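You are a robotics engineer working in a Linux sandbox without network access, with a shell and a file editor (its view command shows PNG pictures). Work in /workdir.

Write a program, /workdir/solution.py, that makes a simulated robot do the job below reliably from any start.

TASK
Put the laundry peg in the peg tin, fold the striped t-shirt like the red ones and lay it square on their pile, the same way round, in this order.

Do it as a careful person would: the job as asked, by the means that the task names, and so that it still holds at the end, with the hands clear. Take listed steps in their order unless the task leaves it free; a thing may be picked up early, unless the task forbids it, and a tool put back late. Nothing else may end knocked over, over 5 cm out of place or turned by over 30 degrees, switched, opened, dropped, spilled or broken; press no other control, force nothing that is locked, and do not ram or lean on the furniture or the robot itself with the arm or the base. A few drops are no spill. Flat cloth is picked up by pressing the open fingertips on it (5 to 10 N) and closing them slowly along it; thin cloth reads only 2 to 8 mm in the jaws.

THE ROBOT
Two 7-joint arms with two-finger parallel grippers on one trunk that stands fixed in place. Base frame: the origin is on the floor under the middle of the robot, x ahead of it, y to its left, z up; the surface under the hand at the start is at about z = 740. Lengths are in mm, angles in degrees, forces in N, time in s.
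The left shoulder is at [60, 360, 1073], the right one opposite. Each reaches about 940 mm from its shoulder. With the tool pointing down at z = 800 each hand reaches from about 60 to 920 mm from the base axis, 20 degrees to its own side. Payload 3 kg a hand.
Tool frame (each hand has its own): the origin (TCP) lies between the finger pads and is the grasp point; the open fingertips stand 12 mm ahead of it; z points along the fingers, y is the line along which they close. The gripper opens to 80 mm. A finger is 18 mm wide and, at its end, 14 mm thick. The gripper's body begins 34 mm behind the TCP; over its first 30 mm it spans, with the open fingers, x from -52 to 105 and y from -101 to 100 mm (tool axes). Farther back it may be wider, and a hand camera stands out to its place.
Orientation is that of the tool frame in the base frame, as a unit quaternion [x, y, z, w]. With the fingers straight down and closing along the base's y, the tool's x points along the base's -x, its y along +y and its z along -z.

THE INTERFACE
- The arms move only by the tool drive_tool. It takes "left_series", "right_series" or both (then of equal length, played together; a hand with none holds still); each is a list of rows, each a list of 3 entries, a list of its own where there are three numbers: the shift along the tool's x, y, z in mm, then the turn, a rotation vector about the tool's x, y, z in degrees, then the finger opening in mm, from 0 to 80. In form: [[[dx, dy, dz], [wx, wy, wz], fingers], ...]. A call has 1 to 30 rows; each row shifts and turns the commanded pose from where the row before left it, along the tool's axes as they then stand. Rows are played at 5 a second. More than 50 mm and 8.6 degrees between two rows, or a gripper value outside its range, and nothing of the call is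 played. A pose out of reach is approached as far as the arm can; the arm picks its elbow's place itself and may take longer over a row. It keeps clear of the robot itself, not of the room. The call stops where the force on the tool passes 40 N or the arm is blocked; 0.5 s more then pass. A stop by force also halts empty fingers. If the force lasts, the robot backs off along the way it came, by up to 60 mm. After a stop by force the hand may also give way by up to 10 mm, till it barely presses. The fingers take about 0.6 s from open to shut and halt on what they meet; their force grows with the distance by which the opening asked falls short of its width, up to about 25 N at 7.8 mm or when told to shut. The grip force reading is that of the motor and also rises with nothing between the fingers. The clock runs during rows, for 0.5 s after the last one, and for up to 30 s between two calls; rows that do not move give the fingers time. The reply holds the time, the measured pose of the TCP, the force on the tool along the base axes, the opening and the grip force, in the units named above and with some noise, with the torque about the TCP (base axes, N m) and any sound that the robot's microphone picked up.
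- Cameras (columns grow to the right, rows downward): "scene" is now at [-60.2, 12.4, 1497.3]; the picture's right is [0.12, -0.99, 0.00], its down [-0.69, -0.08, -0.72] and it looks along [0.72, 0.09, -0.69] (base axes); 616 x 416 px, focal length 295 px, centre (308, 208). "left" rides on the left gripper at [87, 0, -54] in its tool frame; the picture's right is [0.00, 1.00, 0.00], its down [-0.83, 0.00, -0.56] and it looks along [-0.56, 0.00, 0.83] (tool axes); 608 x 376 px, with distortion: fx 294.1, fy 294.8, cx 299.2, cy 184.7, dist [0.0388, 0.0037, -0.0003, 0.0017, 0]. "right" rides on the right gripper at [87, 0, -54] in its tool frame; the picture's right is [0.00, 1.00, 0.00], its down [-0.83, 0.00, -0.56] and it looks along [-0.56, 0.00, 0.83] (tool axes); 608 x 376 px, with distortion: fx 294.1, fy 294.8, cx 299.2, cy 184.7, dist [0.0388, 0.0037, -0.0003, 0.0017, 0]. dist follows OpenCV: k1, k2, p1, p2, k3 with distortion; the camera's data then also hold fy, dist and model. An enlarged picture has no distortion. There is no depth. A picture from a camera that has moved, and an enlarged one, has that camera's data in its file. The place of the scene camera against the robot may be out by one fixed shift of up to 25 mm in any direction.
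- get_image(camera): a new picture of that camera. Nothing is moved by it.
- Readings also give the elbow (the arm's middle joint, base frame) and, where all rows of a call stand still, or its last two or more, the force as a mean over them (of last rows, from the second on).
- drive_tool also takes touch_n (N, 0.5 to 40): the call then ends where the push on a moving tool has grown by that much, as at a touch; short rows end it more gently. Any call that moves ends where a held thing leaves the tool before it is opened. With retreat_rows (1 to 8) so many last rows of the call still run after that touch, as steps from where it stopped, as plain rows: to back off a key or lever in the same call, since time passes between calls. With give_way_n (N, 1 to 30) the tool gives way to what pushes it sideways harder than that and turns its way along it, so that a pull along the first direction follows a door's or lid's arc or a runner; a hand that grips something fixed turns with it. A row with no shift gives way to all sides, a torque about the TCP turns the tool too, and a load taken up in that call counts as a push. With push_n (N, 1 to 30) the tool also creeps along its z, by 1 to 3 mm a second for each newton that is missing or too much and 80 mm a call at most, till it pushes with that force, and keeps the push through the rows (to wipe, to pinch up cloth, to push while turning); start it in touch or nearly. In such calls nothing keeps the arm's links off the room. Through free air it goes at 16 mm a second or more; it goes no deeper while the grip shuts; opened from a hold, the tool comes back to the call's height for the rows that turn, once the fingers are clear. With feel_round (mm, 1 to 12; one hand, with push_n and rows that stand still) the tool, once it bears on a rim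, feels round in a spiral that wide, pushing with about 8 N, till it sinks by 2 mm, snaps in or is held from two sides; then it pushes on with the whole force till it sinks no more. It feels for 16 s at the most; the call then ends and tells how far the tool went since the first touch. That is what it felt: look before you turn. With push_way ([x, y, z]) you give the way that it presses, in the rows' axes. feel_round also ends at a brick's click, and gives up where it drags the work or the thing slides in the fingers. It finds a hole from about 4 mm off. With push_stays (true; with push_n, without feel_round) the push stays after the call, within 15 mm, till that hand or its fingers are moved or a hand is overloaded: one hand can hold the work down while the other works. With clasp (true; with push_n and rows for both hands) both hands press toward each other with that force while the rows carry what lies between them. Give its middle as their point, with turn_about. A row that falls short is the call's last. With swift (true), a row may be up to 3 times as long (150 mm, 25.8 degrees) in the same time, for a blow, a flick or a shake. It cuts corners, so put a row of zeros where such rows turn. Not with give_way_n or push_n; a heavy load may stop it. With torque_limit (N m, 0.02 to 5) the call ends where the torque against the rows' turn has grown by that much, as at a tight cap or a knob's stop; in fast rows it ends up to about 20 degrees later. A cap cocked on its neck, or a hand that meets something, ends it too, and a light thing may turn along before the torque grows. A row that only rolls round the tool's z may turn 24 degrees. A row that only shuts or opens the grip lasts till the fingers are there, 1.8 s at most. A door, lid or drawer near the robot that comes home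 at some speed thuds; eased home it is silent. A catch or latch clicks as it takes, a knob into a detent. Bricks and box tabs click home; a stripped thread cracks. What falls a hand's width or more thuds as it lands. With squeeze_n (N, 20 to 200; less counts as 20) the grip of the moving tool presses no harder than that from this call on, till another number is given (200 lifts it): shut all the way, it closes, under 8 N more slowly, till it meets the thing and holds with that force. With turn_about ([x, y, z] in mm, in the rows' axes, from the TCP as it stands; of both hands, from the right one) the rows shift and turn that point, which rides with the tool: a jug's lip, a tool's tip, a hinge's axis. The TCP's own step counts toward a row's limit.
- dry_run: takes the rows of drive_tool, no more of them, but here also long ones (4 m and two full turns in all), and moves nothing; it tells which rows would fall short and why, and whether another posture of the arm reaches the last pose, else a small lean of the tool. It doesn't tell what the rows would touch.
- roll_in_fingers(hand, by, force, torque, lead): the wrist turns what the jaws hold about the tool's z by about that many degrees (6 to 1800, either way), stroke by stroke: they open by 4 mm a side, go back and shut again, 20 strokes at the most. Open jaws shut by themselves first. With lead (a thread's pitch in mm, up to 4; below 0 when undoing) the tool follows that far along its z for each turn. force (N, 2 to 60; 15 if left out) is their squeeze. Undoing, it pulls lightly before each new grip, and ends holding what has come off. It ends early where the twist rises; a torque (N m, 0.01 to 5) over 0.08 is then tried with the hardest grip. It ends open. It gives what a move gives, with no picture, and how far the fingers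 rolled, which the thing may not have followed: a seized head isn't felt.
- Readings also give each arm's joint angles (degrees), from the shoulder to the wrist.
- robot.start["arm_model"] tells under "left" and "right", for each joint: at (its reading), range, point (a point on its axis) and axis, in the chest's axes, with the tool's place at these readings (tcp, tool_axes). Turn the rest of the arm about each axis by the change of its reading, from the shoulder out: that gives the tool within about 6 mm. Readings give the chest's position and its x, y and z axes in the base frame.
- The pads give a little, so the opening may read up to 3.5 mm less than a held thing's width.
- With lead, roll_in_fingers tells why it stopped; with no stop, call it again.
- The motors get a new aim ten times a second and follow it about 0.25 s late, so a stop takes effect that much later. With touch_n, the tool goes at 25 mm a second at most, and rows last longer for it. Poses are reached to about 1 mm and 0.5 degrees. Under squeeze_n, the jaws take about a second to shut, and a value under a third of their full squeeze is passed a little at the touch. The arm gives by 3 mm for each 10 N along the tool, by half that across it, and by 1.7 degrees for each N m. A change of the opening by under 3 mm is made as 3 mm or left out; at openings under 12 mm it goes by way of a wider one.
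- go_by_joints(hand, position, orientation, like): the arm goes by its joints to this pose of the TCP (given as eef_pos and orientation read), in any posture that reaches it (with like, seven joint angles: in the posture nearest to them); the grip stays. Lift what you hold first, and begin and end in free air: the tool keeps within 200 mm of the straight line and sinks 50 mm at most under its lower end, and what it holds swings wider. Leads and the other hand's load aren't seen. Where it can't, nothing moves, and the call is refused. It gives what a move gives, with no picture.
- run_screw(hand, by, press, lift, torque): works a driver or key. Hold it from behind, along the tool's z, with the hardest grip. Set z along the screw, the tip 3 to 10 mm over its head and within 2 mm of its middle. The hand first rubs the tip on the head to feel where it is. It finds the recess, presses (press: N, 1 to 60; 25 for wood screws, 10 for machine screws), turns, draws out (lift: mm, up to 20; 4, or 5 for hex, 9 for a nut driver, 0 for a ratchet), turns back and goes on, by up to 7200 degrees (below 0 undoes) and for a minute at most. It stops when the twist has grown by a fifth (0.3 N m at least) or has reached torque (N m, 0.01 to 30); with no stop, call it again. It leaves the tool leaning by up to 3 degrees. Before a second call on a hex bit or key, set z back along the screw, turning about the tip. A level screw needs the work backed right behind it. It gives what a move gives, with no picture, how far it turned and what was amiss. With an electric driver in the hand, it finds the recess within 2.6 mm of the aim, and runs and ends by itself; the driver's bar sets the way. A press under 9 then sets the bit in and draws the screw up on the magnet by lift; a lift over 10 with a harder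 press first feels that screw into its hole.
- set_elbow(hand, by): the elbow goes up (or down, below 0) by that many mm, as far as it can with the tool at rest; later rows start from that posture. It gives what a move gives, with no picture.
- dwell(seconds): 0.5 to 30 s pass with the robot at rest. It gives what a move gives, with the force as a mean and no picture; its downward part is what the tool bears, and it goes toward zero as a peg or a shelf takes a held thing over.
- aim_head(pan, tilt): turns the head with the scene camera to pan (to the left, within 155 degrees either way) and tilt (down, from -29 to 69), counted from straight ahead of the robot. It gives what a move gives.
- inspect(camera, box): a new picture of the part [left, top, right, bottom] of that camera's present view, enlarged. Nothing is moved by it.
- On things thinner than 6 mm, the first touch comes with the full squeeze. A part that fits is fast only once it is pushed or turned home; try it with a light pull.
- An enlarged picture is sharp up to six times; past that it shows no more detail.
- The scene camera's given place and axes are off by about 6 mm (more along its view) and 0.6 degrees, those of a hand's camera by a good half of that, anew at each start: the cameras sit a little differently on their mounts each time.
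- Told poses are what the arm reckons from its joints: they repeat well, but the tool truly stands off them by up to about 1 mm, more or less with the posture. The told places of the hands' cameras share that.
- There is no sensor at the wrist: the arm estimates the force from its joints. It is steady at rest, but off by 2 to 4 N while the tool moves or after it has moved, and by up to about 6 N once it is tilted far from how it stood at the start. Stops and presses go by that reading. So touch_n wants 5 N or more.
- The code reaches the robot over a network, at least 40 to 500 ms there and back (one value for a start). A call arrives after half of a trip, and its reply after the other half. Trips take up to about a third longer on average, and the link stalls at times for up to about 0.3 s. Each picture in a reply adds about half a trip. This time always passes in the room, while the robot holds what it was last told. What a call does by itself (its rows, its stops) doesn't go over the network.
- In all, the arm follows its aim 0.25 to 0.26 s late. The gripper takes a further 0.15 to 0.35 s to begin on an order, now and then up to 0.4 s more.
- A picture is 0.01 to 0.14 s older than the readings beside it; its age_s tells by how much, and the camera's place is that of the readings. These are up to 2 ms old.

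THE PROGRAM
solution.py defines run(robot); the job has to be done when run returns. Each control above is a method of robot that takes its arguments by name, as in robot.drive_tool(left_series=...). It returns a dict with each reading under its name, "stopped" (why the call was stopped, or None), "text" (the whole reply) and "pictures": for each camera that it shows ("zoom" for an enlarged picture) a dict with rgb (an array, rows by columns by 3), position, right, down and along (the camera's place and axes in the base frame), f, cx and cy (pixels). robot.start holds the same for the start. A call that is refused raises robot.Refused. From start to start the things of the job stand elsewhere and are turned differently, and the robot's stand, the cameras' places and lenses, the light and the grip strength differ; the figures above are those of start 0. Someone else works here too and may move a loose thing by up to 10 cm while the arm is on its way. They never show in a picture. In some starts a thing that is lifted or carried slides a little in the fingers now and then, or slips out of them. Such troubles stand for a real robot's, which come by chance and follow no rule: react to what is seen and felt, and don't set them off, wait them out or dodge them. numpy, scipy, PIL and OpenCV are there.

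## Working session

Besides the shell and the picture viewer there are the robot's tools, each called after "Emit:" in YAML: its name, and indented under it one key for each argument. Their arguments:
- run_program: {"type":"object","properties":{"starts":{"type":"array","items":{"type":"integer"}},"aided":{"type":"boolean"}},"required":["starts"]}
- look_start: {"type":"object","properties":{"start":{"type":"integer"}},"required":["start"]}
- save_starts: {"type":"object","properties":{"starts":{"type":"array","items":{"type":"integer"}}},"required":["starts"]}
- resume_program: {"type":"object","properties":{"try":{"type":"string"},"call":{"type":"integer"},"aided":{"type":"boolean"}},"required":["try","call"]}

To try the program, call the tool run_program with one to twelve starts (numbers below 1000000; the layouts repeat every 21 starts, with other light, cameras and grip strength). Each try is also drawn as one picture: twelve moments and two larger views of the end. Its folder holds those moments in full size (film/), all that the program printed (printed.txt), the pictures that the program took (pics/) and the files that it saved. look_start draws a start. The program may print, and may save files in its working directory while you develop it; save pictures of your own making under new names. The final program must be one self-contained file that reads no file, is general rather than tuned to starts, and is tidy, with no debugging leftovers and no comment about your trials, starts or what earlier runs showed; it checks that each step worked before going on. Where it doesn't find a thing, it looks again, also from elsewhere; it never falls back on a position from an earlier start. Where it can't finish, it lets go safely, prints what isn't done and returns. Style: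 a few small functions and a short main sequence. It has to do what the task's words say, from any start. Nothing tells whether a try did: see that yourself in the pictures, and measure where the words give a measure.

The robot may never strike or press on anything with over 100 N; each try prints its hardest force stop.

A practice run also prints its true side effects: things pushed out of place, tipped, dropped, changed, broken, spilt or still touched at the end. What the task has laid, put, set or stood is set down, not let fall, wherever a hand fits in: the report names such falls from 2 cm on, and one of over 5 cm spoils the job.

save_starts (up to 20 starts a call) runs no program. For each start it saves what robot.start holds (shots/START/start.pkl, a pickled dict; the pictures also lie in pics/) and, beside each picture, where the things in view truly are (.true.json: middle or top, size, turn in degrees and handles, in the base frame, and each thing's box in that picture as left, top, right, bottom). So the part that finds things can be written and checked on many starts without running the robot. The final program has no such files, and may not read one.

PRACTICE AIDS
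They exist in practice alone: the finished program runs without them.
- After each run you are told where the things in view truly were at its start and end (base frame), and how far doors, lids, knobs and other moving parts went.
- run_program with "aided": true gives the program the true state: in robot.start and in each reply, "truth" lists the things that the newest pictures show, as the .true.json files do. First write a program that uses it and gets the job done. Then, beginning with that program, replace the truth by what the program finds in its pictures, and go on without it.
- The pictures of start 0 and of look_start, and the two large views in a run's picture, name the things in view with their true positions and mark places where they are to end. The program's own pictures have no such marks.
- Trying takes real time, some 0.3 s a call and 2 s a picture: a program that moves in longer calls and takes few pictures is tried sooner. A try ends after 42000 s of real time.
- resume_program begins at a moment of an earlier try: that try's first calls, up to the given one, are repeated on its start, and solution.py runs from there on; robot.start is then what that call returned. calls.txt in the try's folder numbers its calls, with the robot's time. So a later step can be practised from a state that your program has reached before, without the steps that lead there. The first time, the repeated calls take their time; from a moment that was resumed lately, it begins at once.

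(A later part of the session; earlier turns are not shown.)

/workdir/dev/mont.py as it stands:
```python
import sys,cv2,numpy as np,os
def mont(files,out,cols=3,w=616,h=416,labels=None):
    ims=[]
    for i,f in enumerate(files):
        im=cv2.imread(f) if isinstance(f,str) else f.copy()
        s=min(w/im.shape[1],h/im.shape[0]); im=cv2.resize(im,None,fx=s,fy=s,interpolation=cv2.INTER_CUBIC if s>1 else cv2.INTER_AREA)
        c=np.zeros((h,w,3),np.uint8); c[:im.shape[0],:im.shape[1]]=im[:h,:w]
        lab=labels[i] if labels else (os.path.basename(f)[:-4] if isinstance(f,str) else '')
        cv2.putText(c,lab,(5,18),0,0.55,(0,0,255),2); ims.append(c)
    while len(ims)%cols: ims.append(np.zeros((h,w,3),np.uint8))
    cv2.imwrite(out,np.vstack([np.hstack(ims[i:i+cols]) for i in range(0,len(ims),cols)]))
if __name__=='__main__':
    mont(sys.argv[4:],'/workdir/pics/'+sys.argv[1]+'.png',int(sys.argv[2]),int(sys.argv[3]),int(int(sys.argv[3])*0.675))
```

View /workdir/pics/end.png

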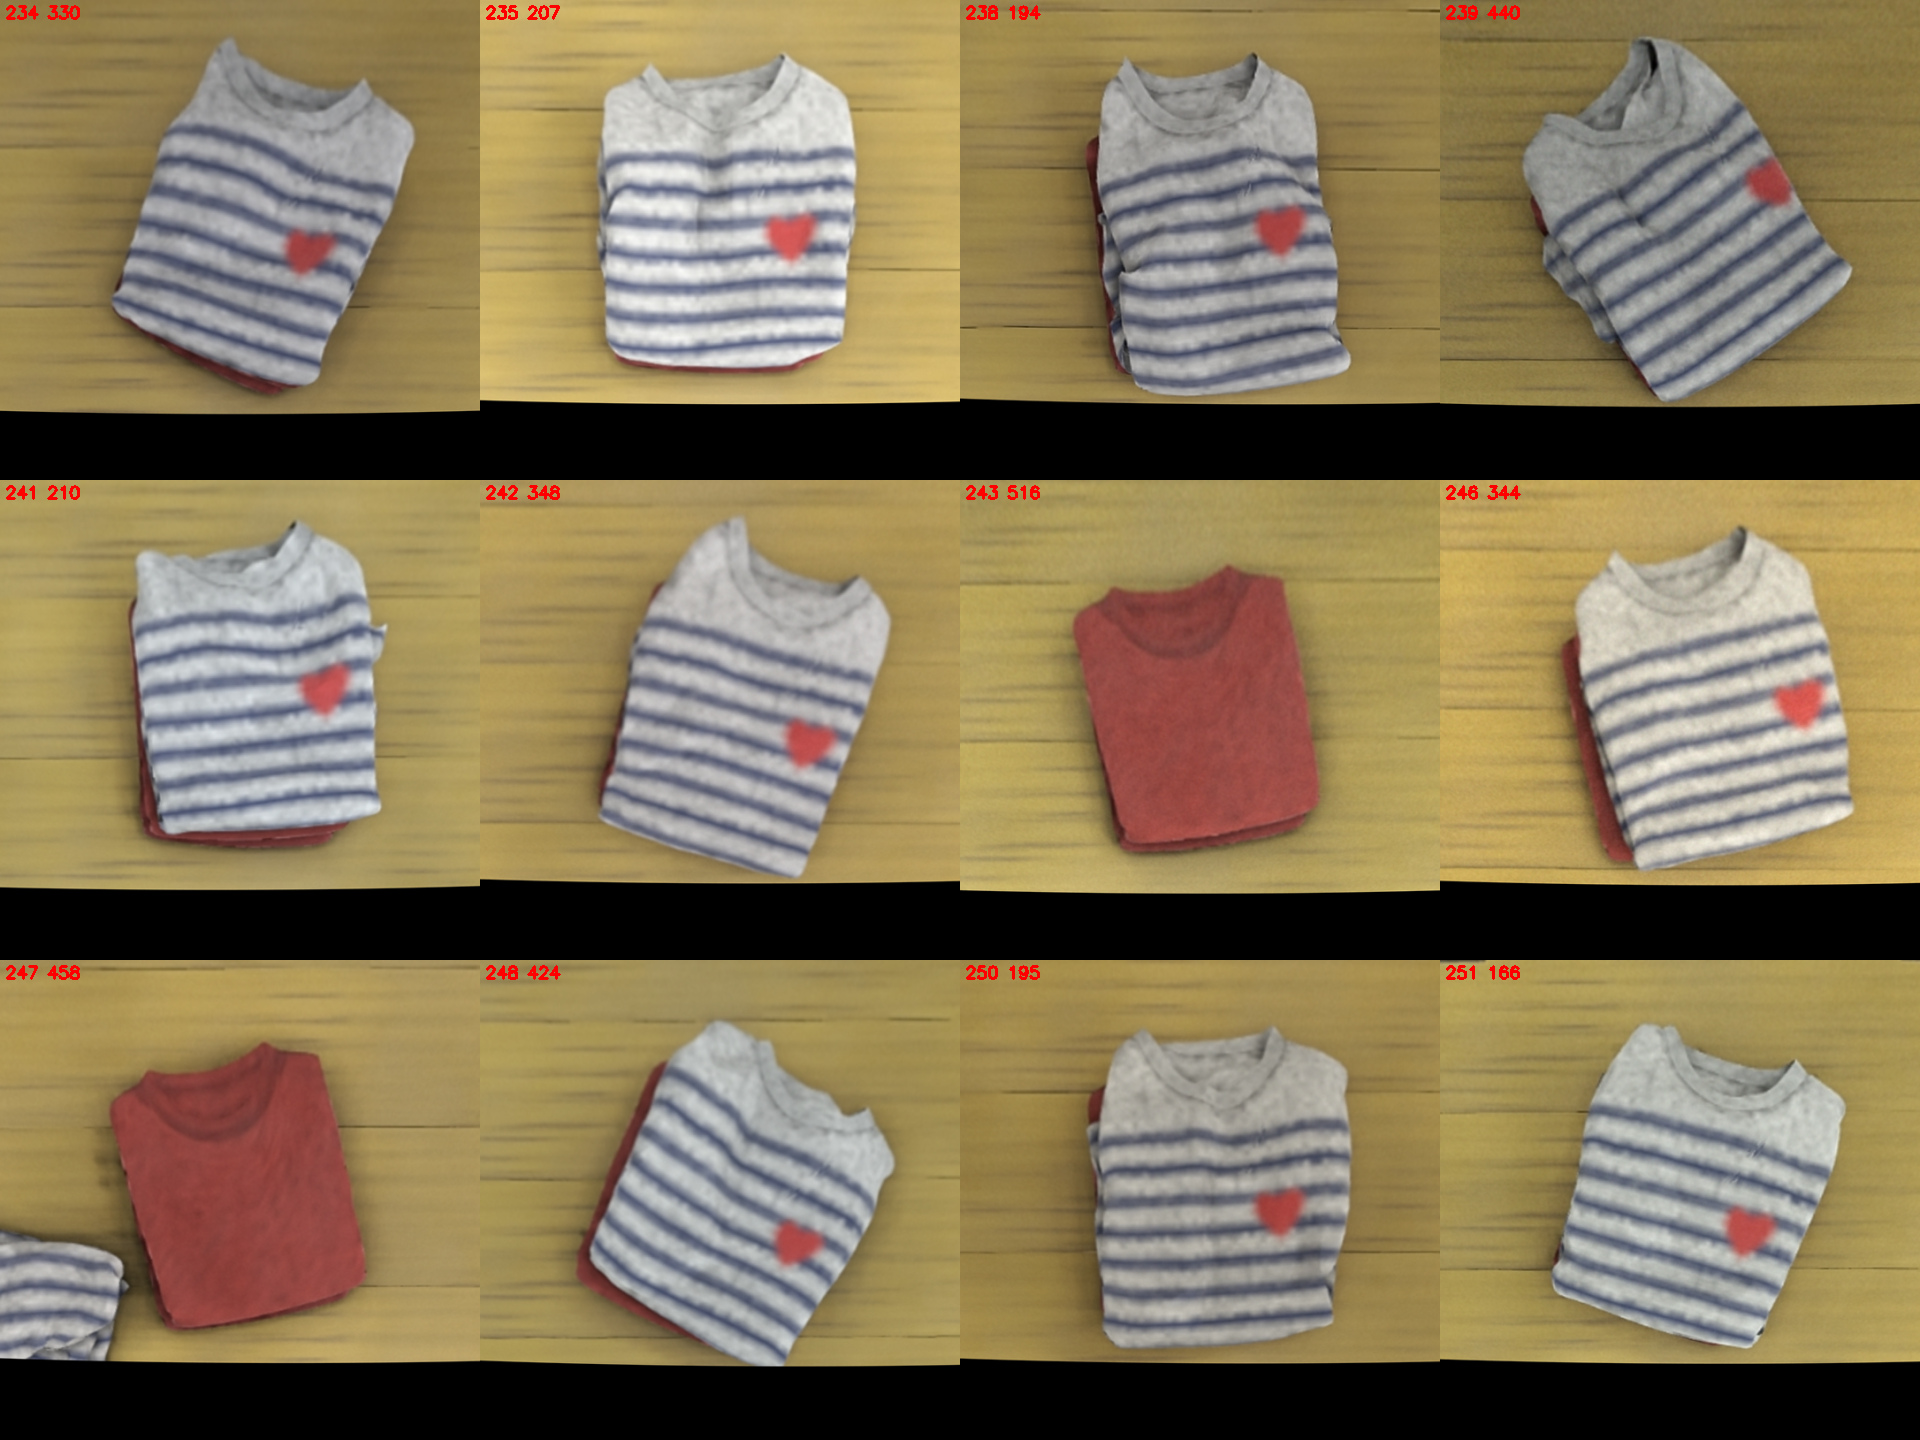

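```bash
cd /workdir; cat > dev/t_pics.py <<'E'
import sys,glob; sys.path.insert(0,'/workdir/dev')
from mont import *
d,a,b=sys.argv[1],int(sys.argv[2]),int(sys.argv[3])
F=sorted(glob.glob(f'/workdir/runs/{d}/pics/*.png'))[a:b]
cols=int(sys.argv[4]) if len(sys.argv)>4 else 6
w=1980//cols
mont(F,'/workdir/pics/m.png',cols,w,int(w*0.63))
print([f.split('/')[-1][:-4] for f in F])
E
python3 dev/t_pics.py 040_start247 0 48; grep -v drive_tool runs/040_start247/calls.txt | awk '{printf "%s:%s%s ", $1,$2,substr($4,1,2)}'
```

```text
['000_left', '000_right', '000_scene', '003_scene', '004_zoom', '006_left', '009_zoom', '011_left', '013_left', '023_zoom', '025_right', '028_right', '056_zoom', '058_right', '061_right', '089_zoom', '091_right', '094_right', '105_zoom', '108_left', '110_left', '112_left', '119_left', '121_left', '127_left', '129_right', '137_right', '140_right', '148_left', '155_zoom', '160_right', '167_zoom', '173_right', '180_zoom', '186_right', '192_zoom', '198_right', '206_right', '215_right', '217_right', '225_right', '227_left', '237_right', '240_right', '247_right', '249_right', '257_left', '263_zoom']
2:3.3ai 3:3.7ge 4:4.0in 6:6.9ge 8:9.6in 10:12.7ge 12:14.4ge 19:26.4in 21:29.2ge 23:34.0ge 45:62.9go 46:63.1in 48:66.0ge 50:70.1ge 72:98.7go 73:99.0in 75:101.6ge 77:105.1ge 86:122.9in 88:125.7ge 90:128.9ge 92:130.6ge 97:140.5ge 99:142.3ge 104:149.8ge 106:152.2ge 113:162.9ge 115:165.6ge 122:182.0ge 128:199.7in 132:207.5ge 138:224.8in 143:239.3ge 149:252.8in 154:266.5ge 159:279.2in 164:293.3ge 171:310.7ge 179:331.8ge 181:334.3ge 188:347.1ge 190:349.9ge 199:375.8ge 201:377.3ge 208:390.1ge 210:393.3ge 217:411.3ge 222:422.6in 227:434.7ge 233:452.9in 238:464.3ge 243:476.5in 248:488.1ge 253:501.0in 257:509.0ge 263:525.2in 268:538.8ge 273:551.9in 278:566.7ge 284:580.5in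 289:595.9ge 294:608.5in 299:625.0ge 305:638.8in 310:653.3ge 315:665.4in 320:679.1ge 326:693.0in 331:706.1ge 337:719.6in 342:733.4ge 349:748.5ge 351:753.3go 358:772.4ge 360:775.0ge 367:787.9ge 369:790.7ge 381:817.8ge 390:851.1go 392:853.6ge 398:868.3ge 404:882.9ge 
```

View /workdir/pics/m.png

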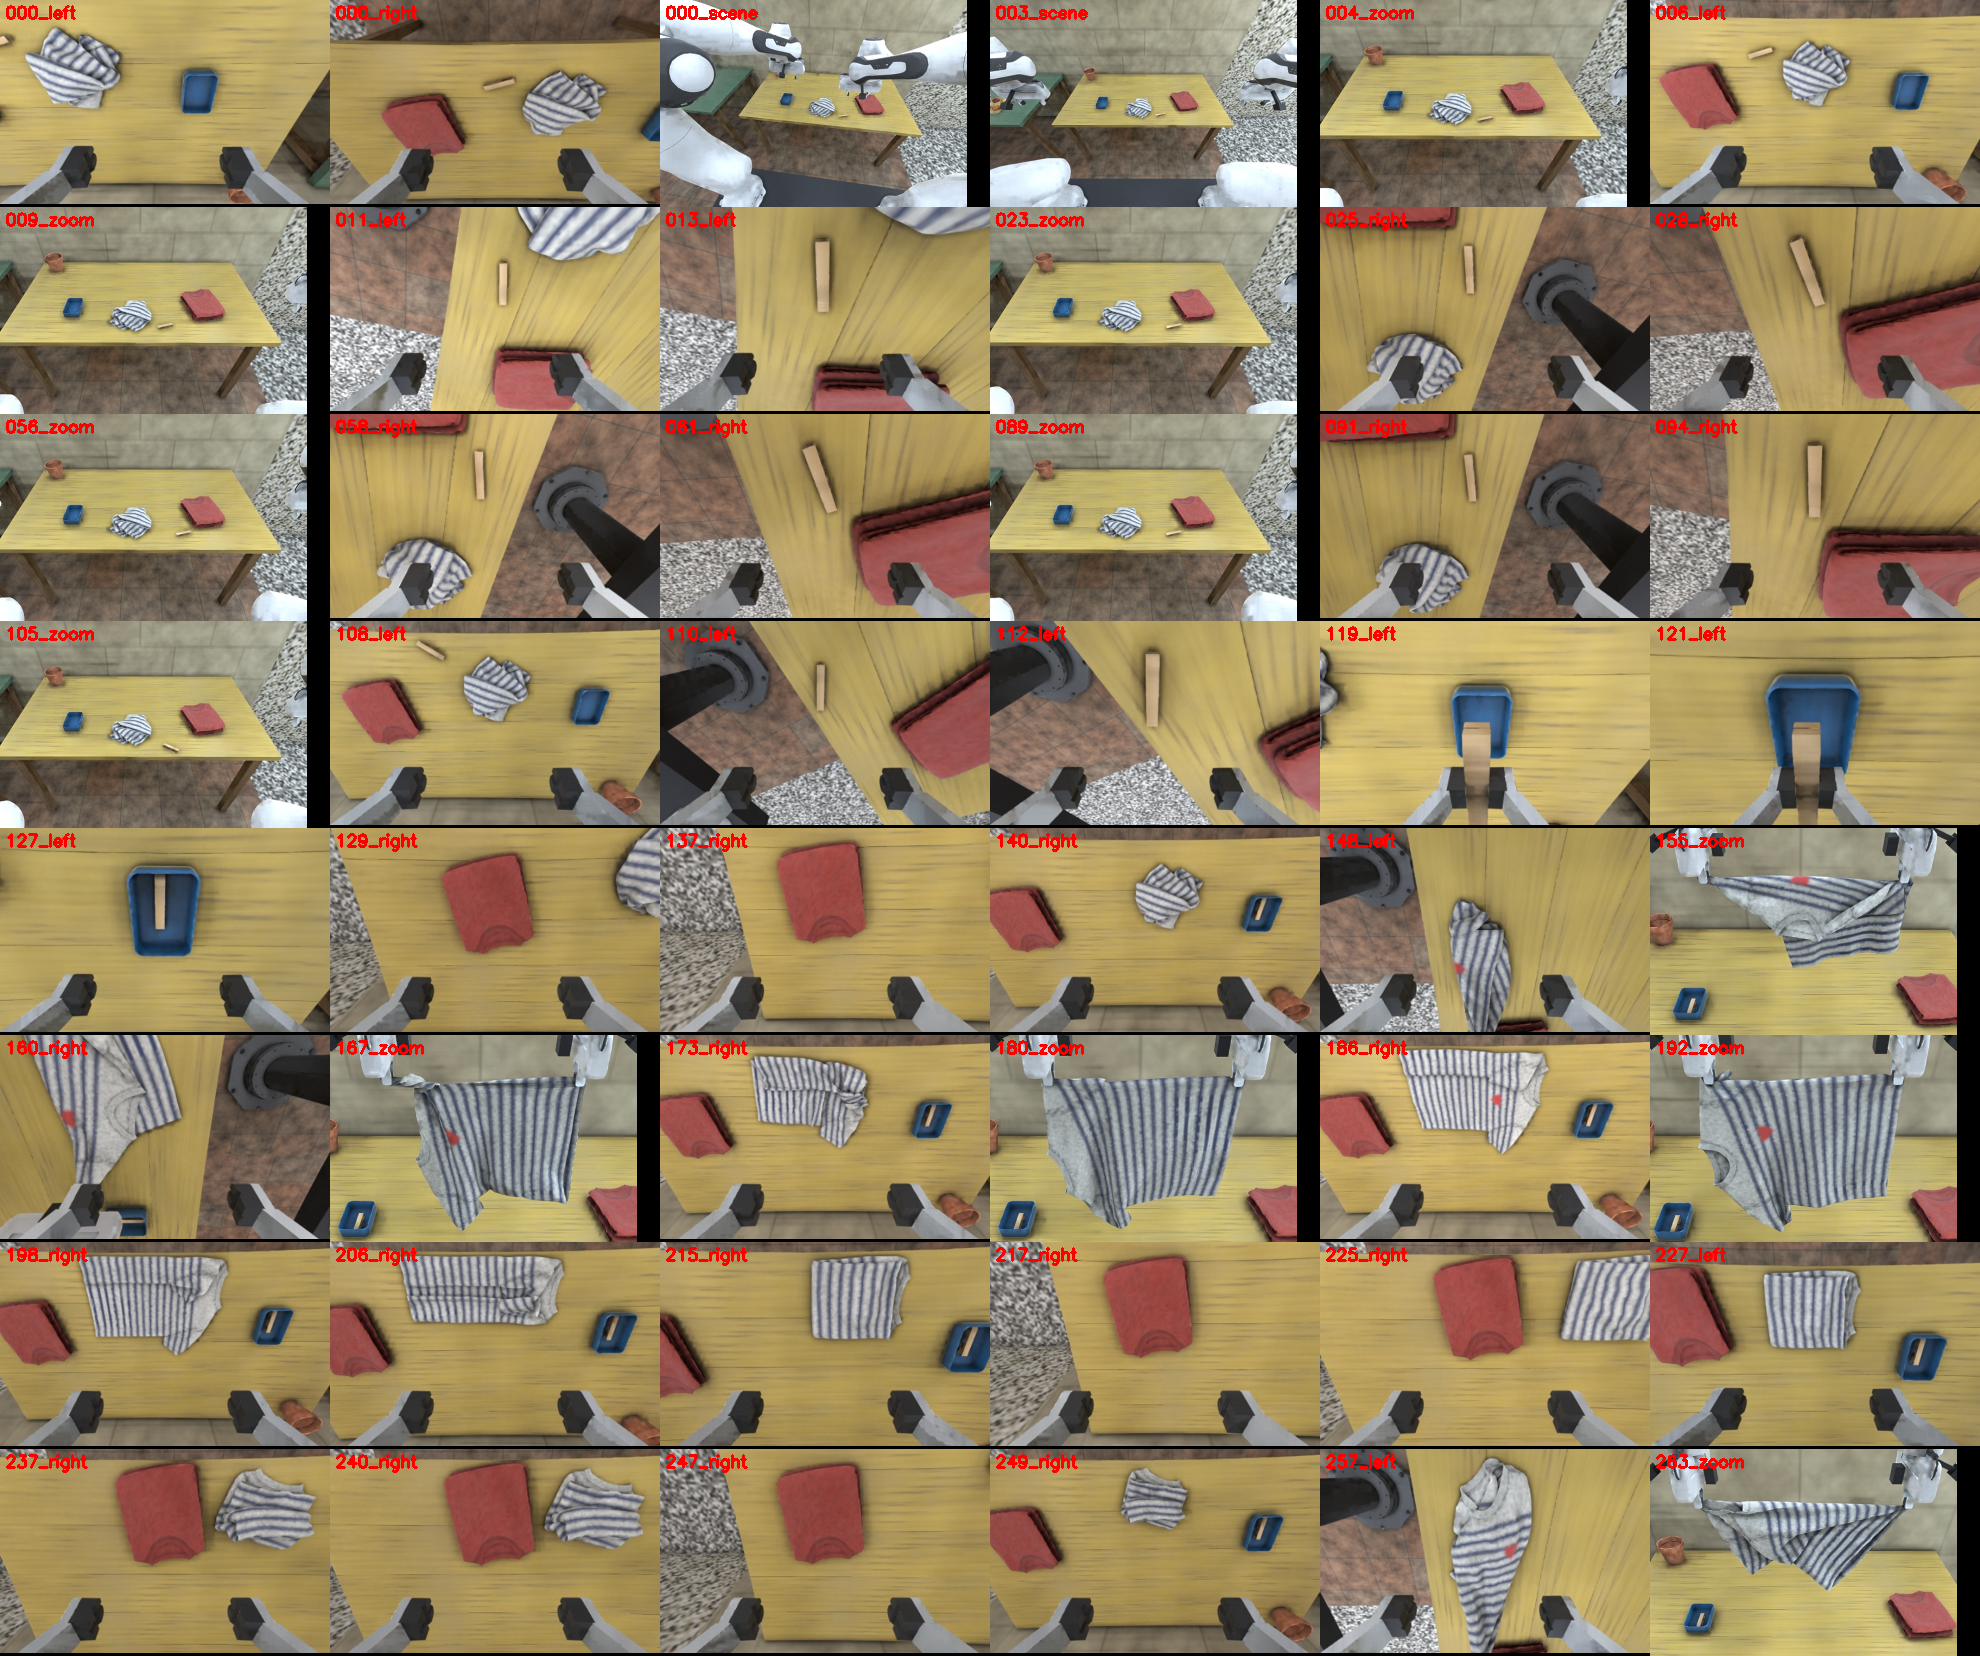

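```bash
cd /workdir; python3 dev/t_pics.py 040_start247 48 90; sed -n '188,200p;367,405p' runs/040_start247/calls.txt | awk '{printf "%s:%s%s ", $1,$2,substr($4,1,2)}'; echo; for n in 225_right 227_left 237_right; do cut -c1-150 runs/040_start247/pics/$n.json; echo; done; ls runs/040_start247/film
```

```text
['268_right', '275_zoom', '280_left', '286_zoom', '291_right', '297_zoom', '301_left', '308_zoom', '313_right', '318_zoom', '324_right', '330_zoom', '336_right', '341_zoom', '347_right', '353_zoom', '358_right', '364_zoom', '369_right', '376_zoom', '381_right', '387_zoom', '393_right', '400_right', '410_right', '412_right', '419_right', '421_left', '434_right', '445_right', '452_right', '458_right']
188:347.1ge 189:349.7dr 190:349.9ge 191:353.4dr 192:357.3dr 193:359.1dr 194:362.5dr 195:363.3dr 196:368.4dr 197:372.7dr 198:375.5dr 199:375.8ge 200:377.1dr 367:787.9ge 368:790.5dr 369:790.7ge 370:793.6dr 371:797.0dr 372:798.8dr 373:802.3dr 374:803.1dr 375:804.9dr 376:806.0dr 377:809.7dr 378:812.6dr 379:814.7dr 380:817.6dr 381:817.8ge 382:822.4dr 383:825.2dr 384:828.4dr 385:830.8dr 386:834.4dr 387:840.7dr 388:842.8dr 389:845.0dr 390:851.1go 391:853.4dr 392:853.6ge 393:857.2dr 394:860.3dr 395:863.5dr 396:865.8dr 397:868.0dr 398:868.3ge 399:871.8dr 400:874.9dr 401:878.1dr 402:880.4dr 403:882.7dr 404:882.9ge 405:885.3dr 
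{"position": [557.8, -238.2, 1138.9], "right": [0.0017, 1.0, -0.0039], "down": [0.9227, 0.0, 0.3854], "along": [0.3854, -0.0042, -0.9227], "f": 294.1,

{"position": [537.0, 65.8, 1139.4], "right": [0.0011, 1.0, -0.0021], "down": [0.9222, -0.0001, 0.3868], "along": [0.3868, -0.0024, -0.9222], "f": 294.

{"position": [560.3, -241.7, 1140.8], "right": [-0.0005, 1.0, -0.0059], "down": [0.9221, 0.0027, 0.3869], "along": [0.3869, -0.0052, -0.9221], "f": 29

00_0s.png
01_34s.png
02_70s.png
03_105s.png
04_148s.png
05_217s.png
06_273s.png
07_377s.png
08_525s.png
09_656s.png
10_772s.png
11_885s.png
```

View /workdir/pics/m.png

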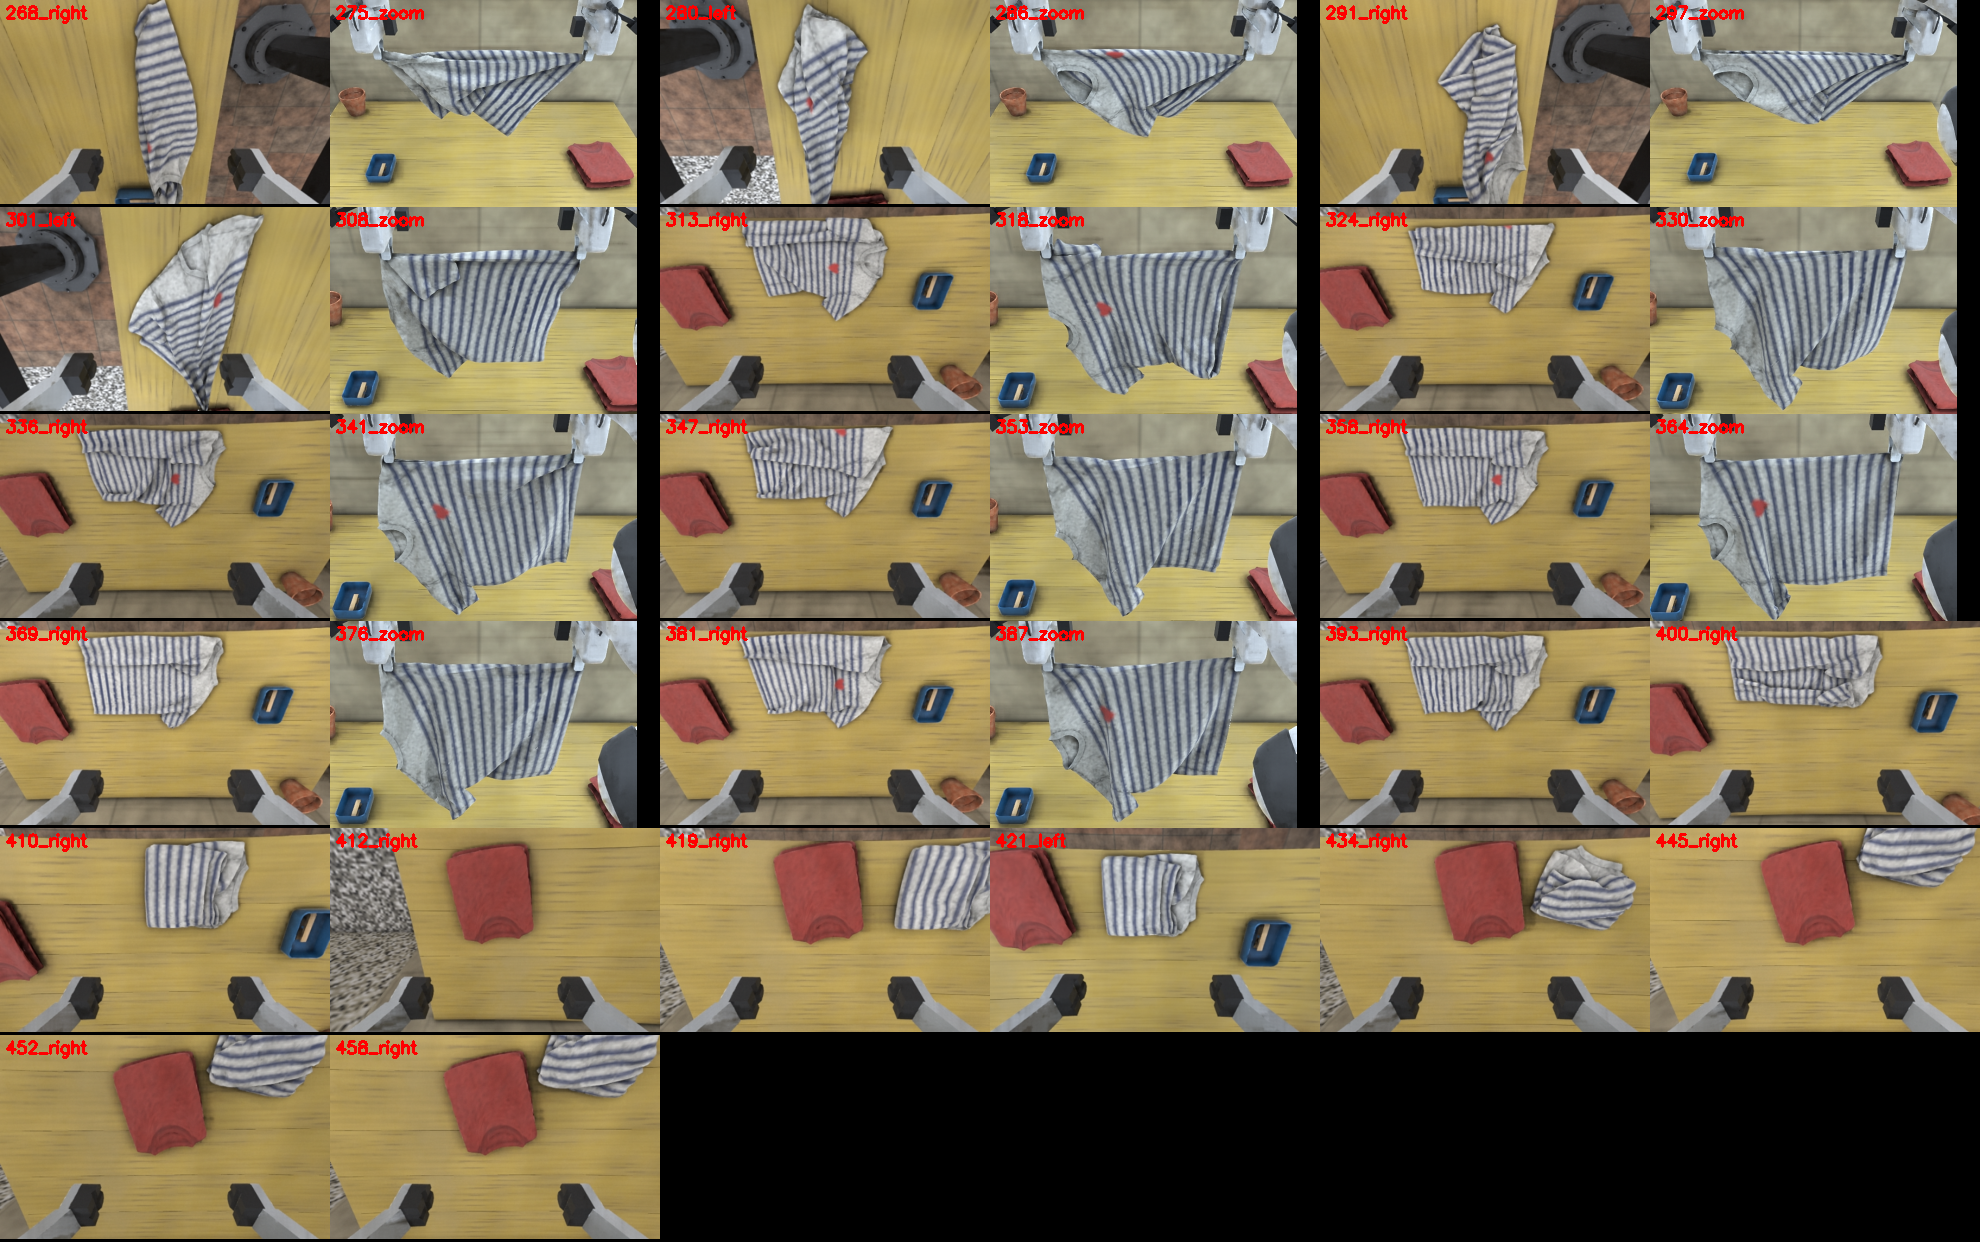

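```bash
cd /workdir; python3 dev/t_pics.py 040_start243 16 96 8;  grep -v drive_tool runs/040_start243/calls.txt | awk '{printf "%s:%s%s ", $1,$2,substr($4,1,2)}'
```

```text
['050_right', '060_left', '067_zoom', '072_right', '080_zoom', '087_right', '093_zoom', '100_right', '106_zoom', '112_right', '118_zoom', '124_right', '131_zoom', '137_right', '147_right', '158_right', '160_right', '168_right', '170_left', '185_right', '187_right', '195_right', '203_right', '205_right', '213_right', '220_zoom', '225_left', '231_zoom', '235_left', '242_zoom', '246_right', '253_zoom', '257_left', '264_zoom', '269_right', '275_zoom', '280_right', '286_zoom', '291_right', '296_zoom', '302_right', '308_zoom', '314_right', '319_zoom', '324_right', '331_zoom', '336_right', '343_zoom', '348_right', '350_right', '357_left', '363_zoom', '368_right', '374_zoom', '380_left', '385_zoom', '390_right', '397_zoom', '402_left', '407_zoom', '413_right', '419_zoom', '424_left', '431_zoom', '435_right', '441_zoom', '446_left', '452_zoom', '456_left', '462_zoom', '466_right', '471_zoom', '477_left', '483_zoom', '488_right', '495_zoom', '499_left', '504_zoom', '509_right', '516_right']
2:3.4ai 3:3.7ge 4:4.1in 6:7.0ge 8:9.8in 10:12.4ge 12:14.4ge 21:30.6in 23:33.8ge 25:35.6ge 30:45.8ge 32:47.6ge 37:55.3ge 39:58.0ge 41:60.8ge 48:77.5ge 53:90.5in 57:98.3ge 63:115.4in 68:131.1ge 73:142.5in 78:156.9ge 83:170.2in 88:183.7ge 93:195.6in 98:209.1ge 104:221.8in 109:235.4ge 118:255.0ge 127:278.1ge 129:280.7ge 136:295.1ge 138:298.0ge 151:332.4ge 153:334.6ge 160:353.2ge 167:368.0ge 169:370.7ge 176:390.3ge 182:407.2in 187:420.3ge 192:432.9in 196:442.4ge 202:459.6in 206:468.5ge 212:485.4in 216:493.9ge 222:510.6in 227:523.9ge 232:535.9in 237:550.2ge 242:562.7in 247:576.9ge 252:588.6in 257:602.2ge 263:617.4in 268:630.9ge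 273:642.2in 278:655.9ge 284:669.8in 289:683.5ge 295:698.4in 300:711.9ge 302:713.5ge 309:731.7ge 314:744.9in 319:757.1ge 325:774.1in 330:787.0ge 335:799.3in 340:812.7ge 346:830.6in 351:842.6ge 356:853.9in 361:865.8ge 367:883.2in 372:896.2ge 378:914.0in 382:921.8ge 388:938.2in 393:952.0ge 398:965.5in 402:973.5ge 408:992.3in 412:1000.5ge 417:1012.6in 422:1026.9ge 428:1045.4in 433:1057.4ge 439:1075.8in 443:1084.7ge 448:1097.7in 453:1111.3ge 460:1125.5ge 462:1130.7go 
```

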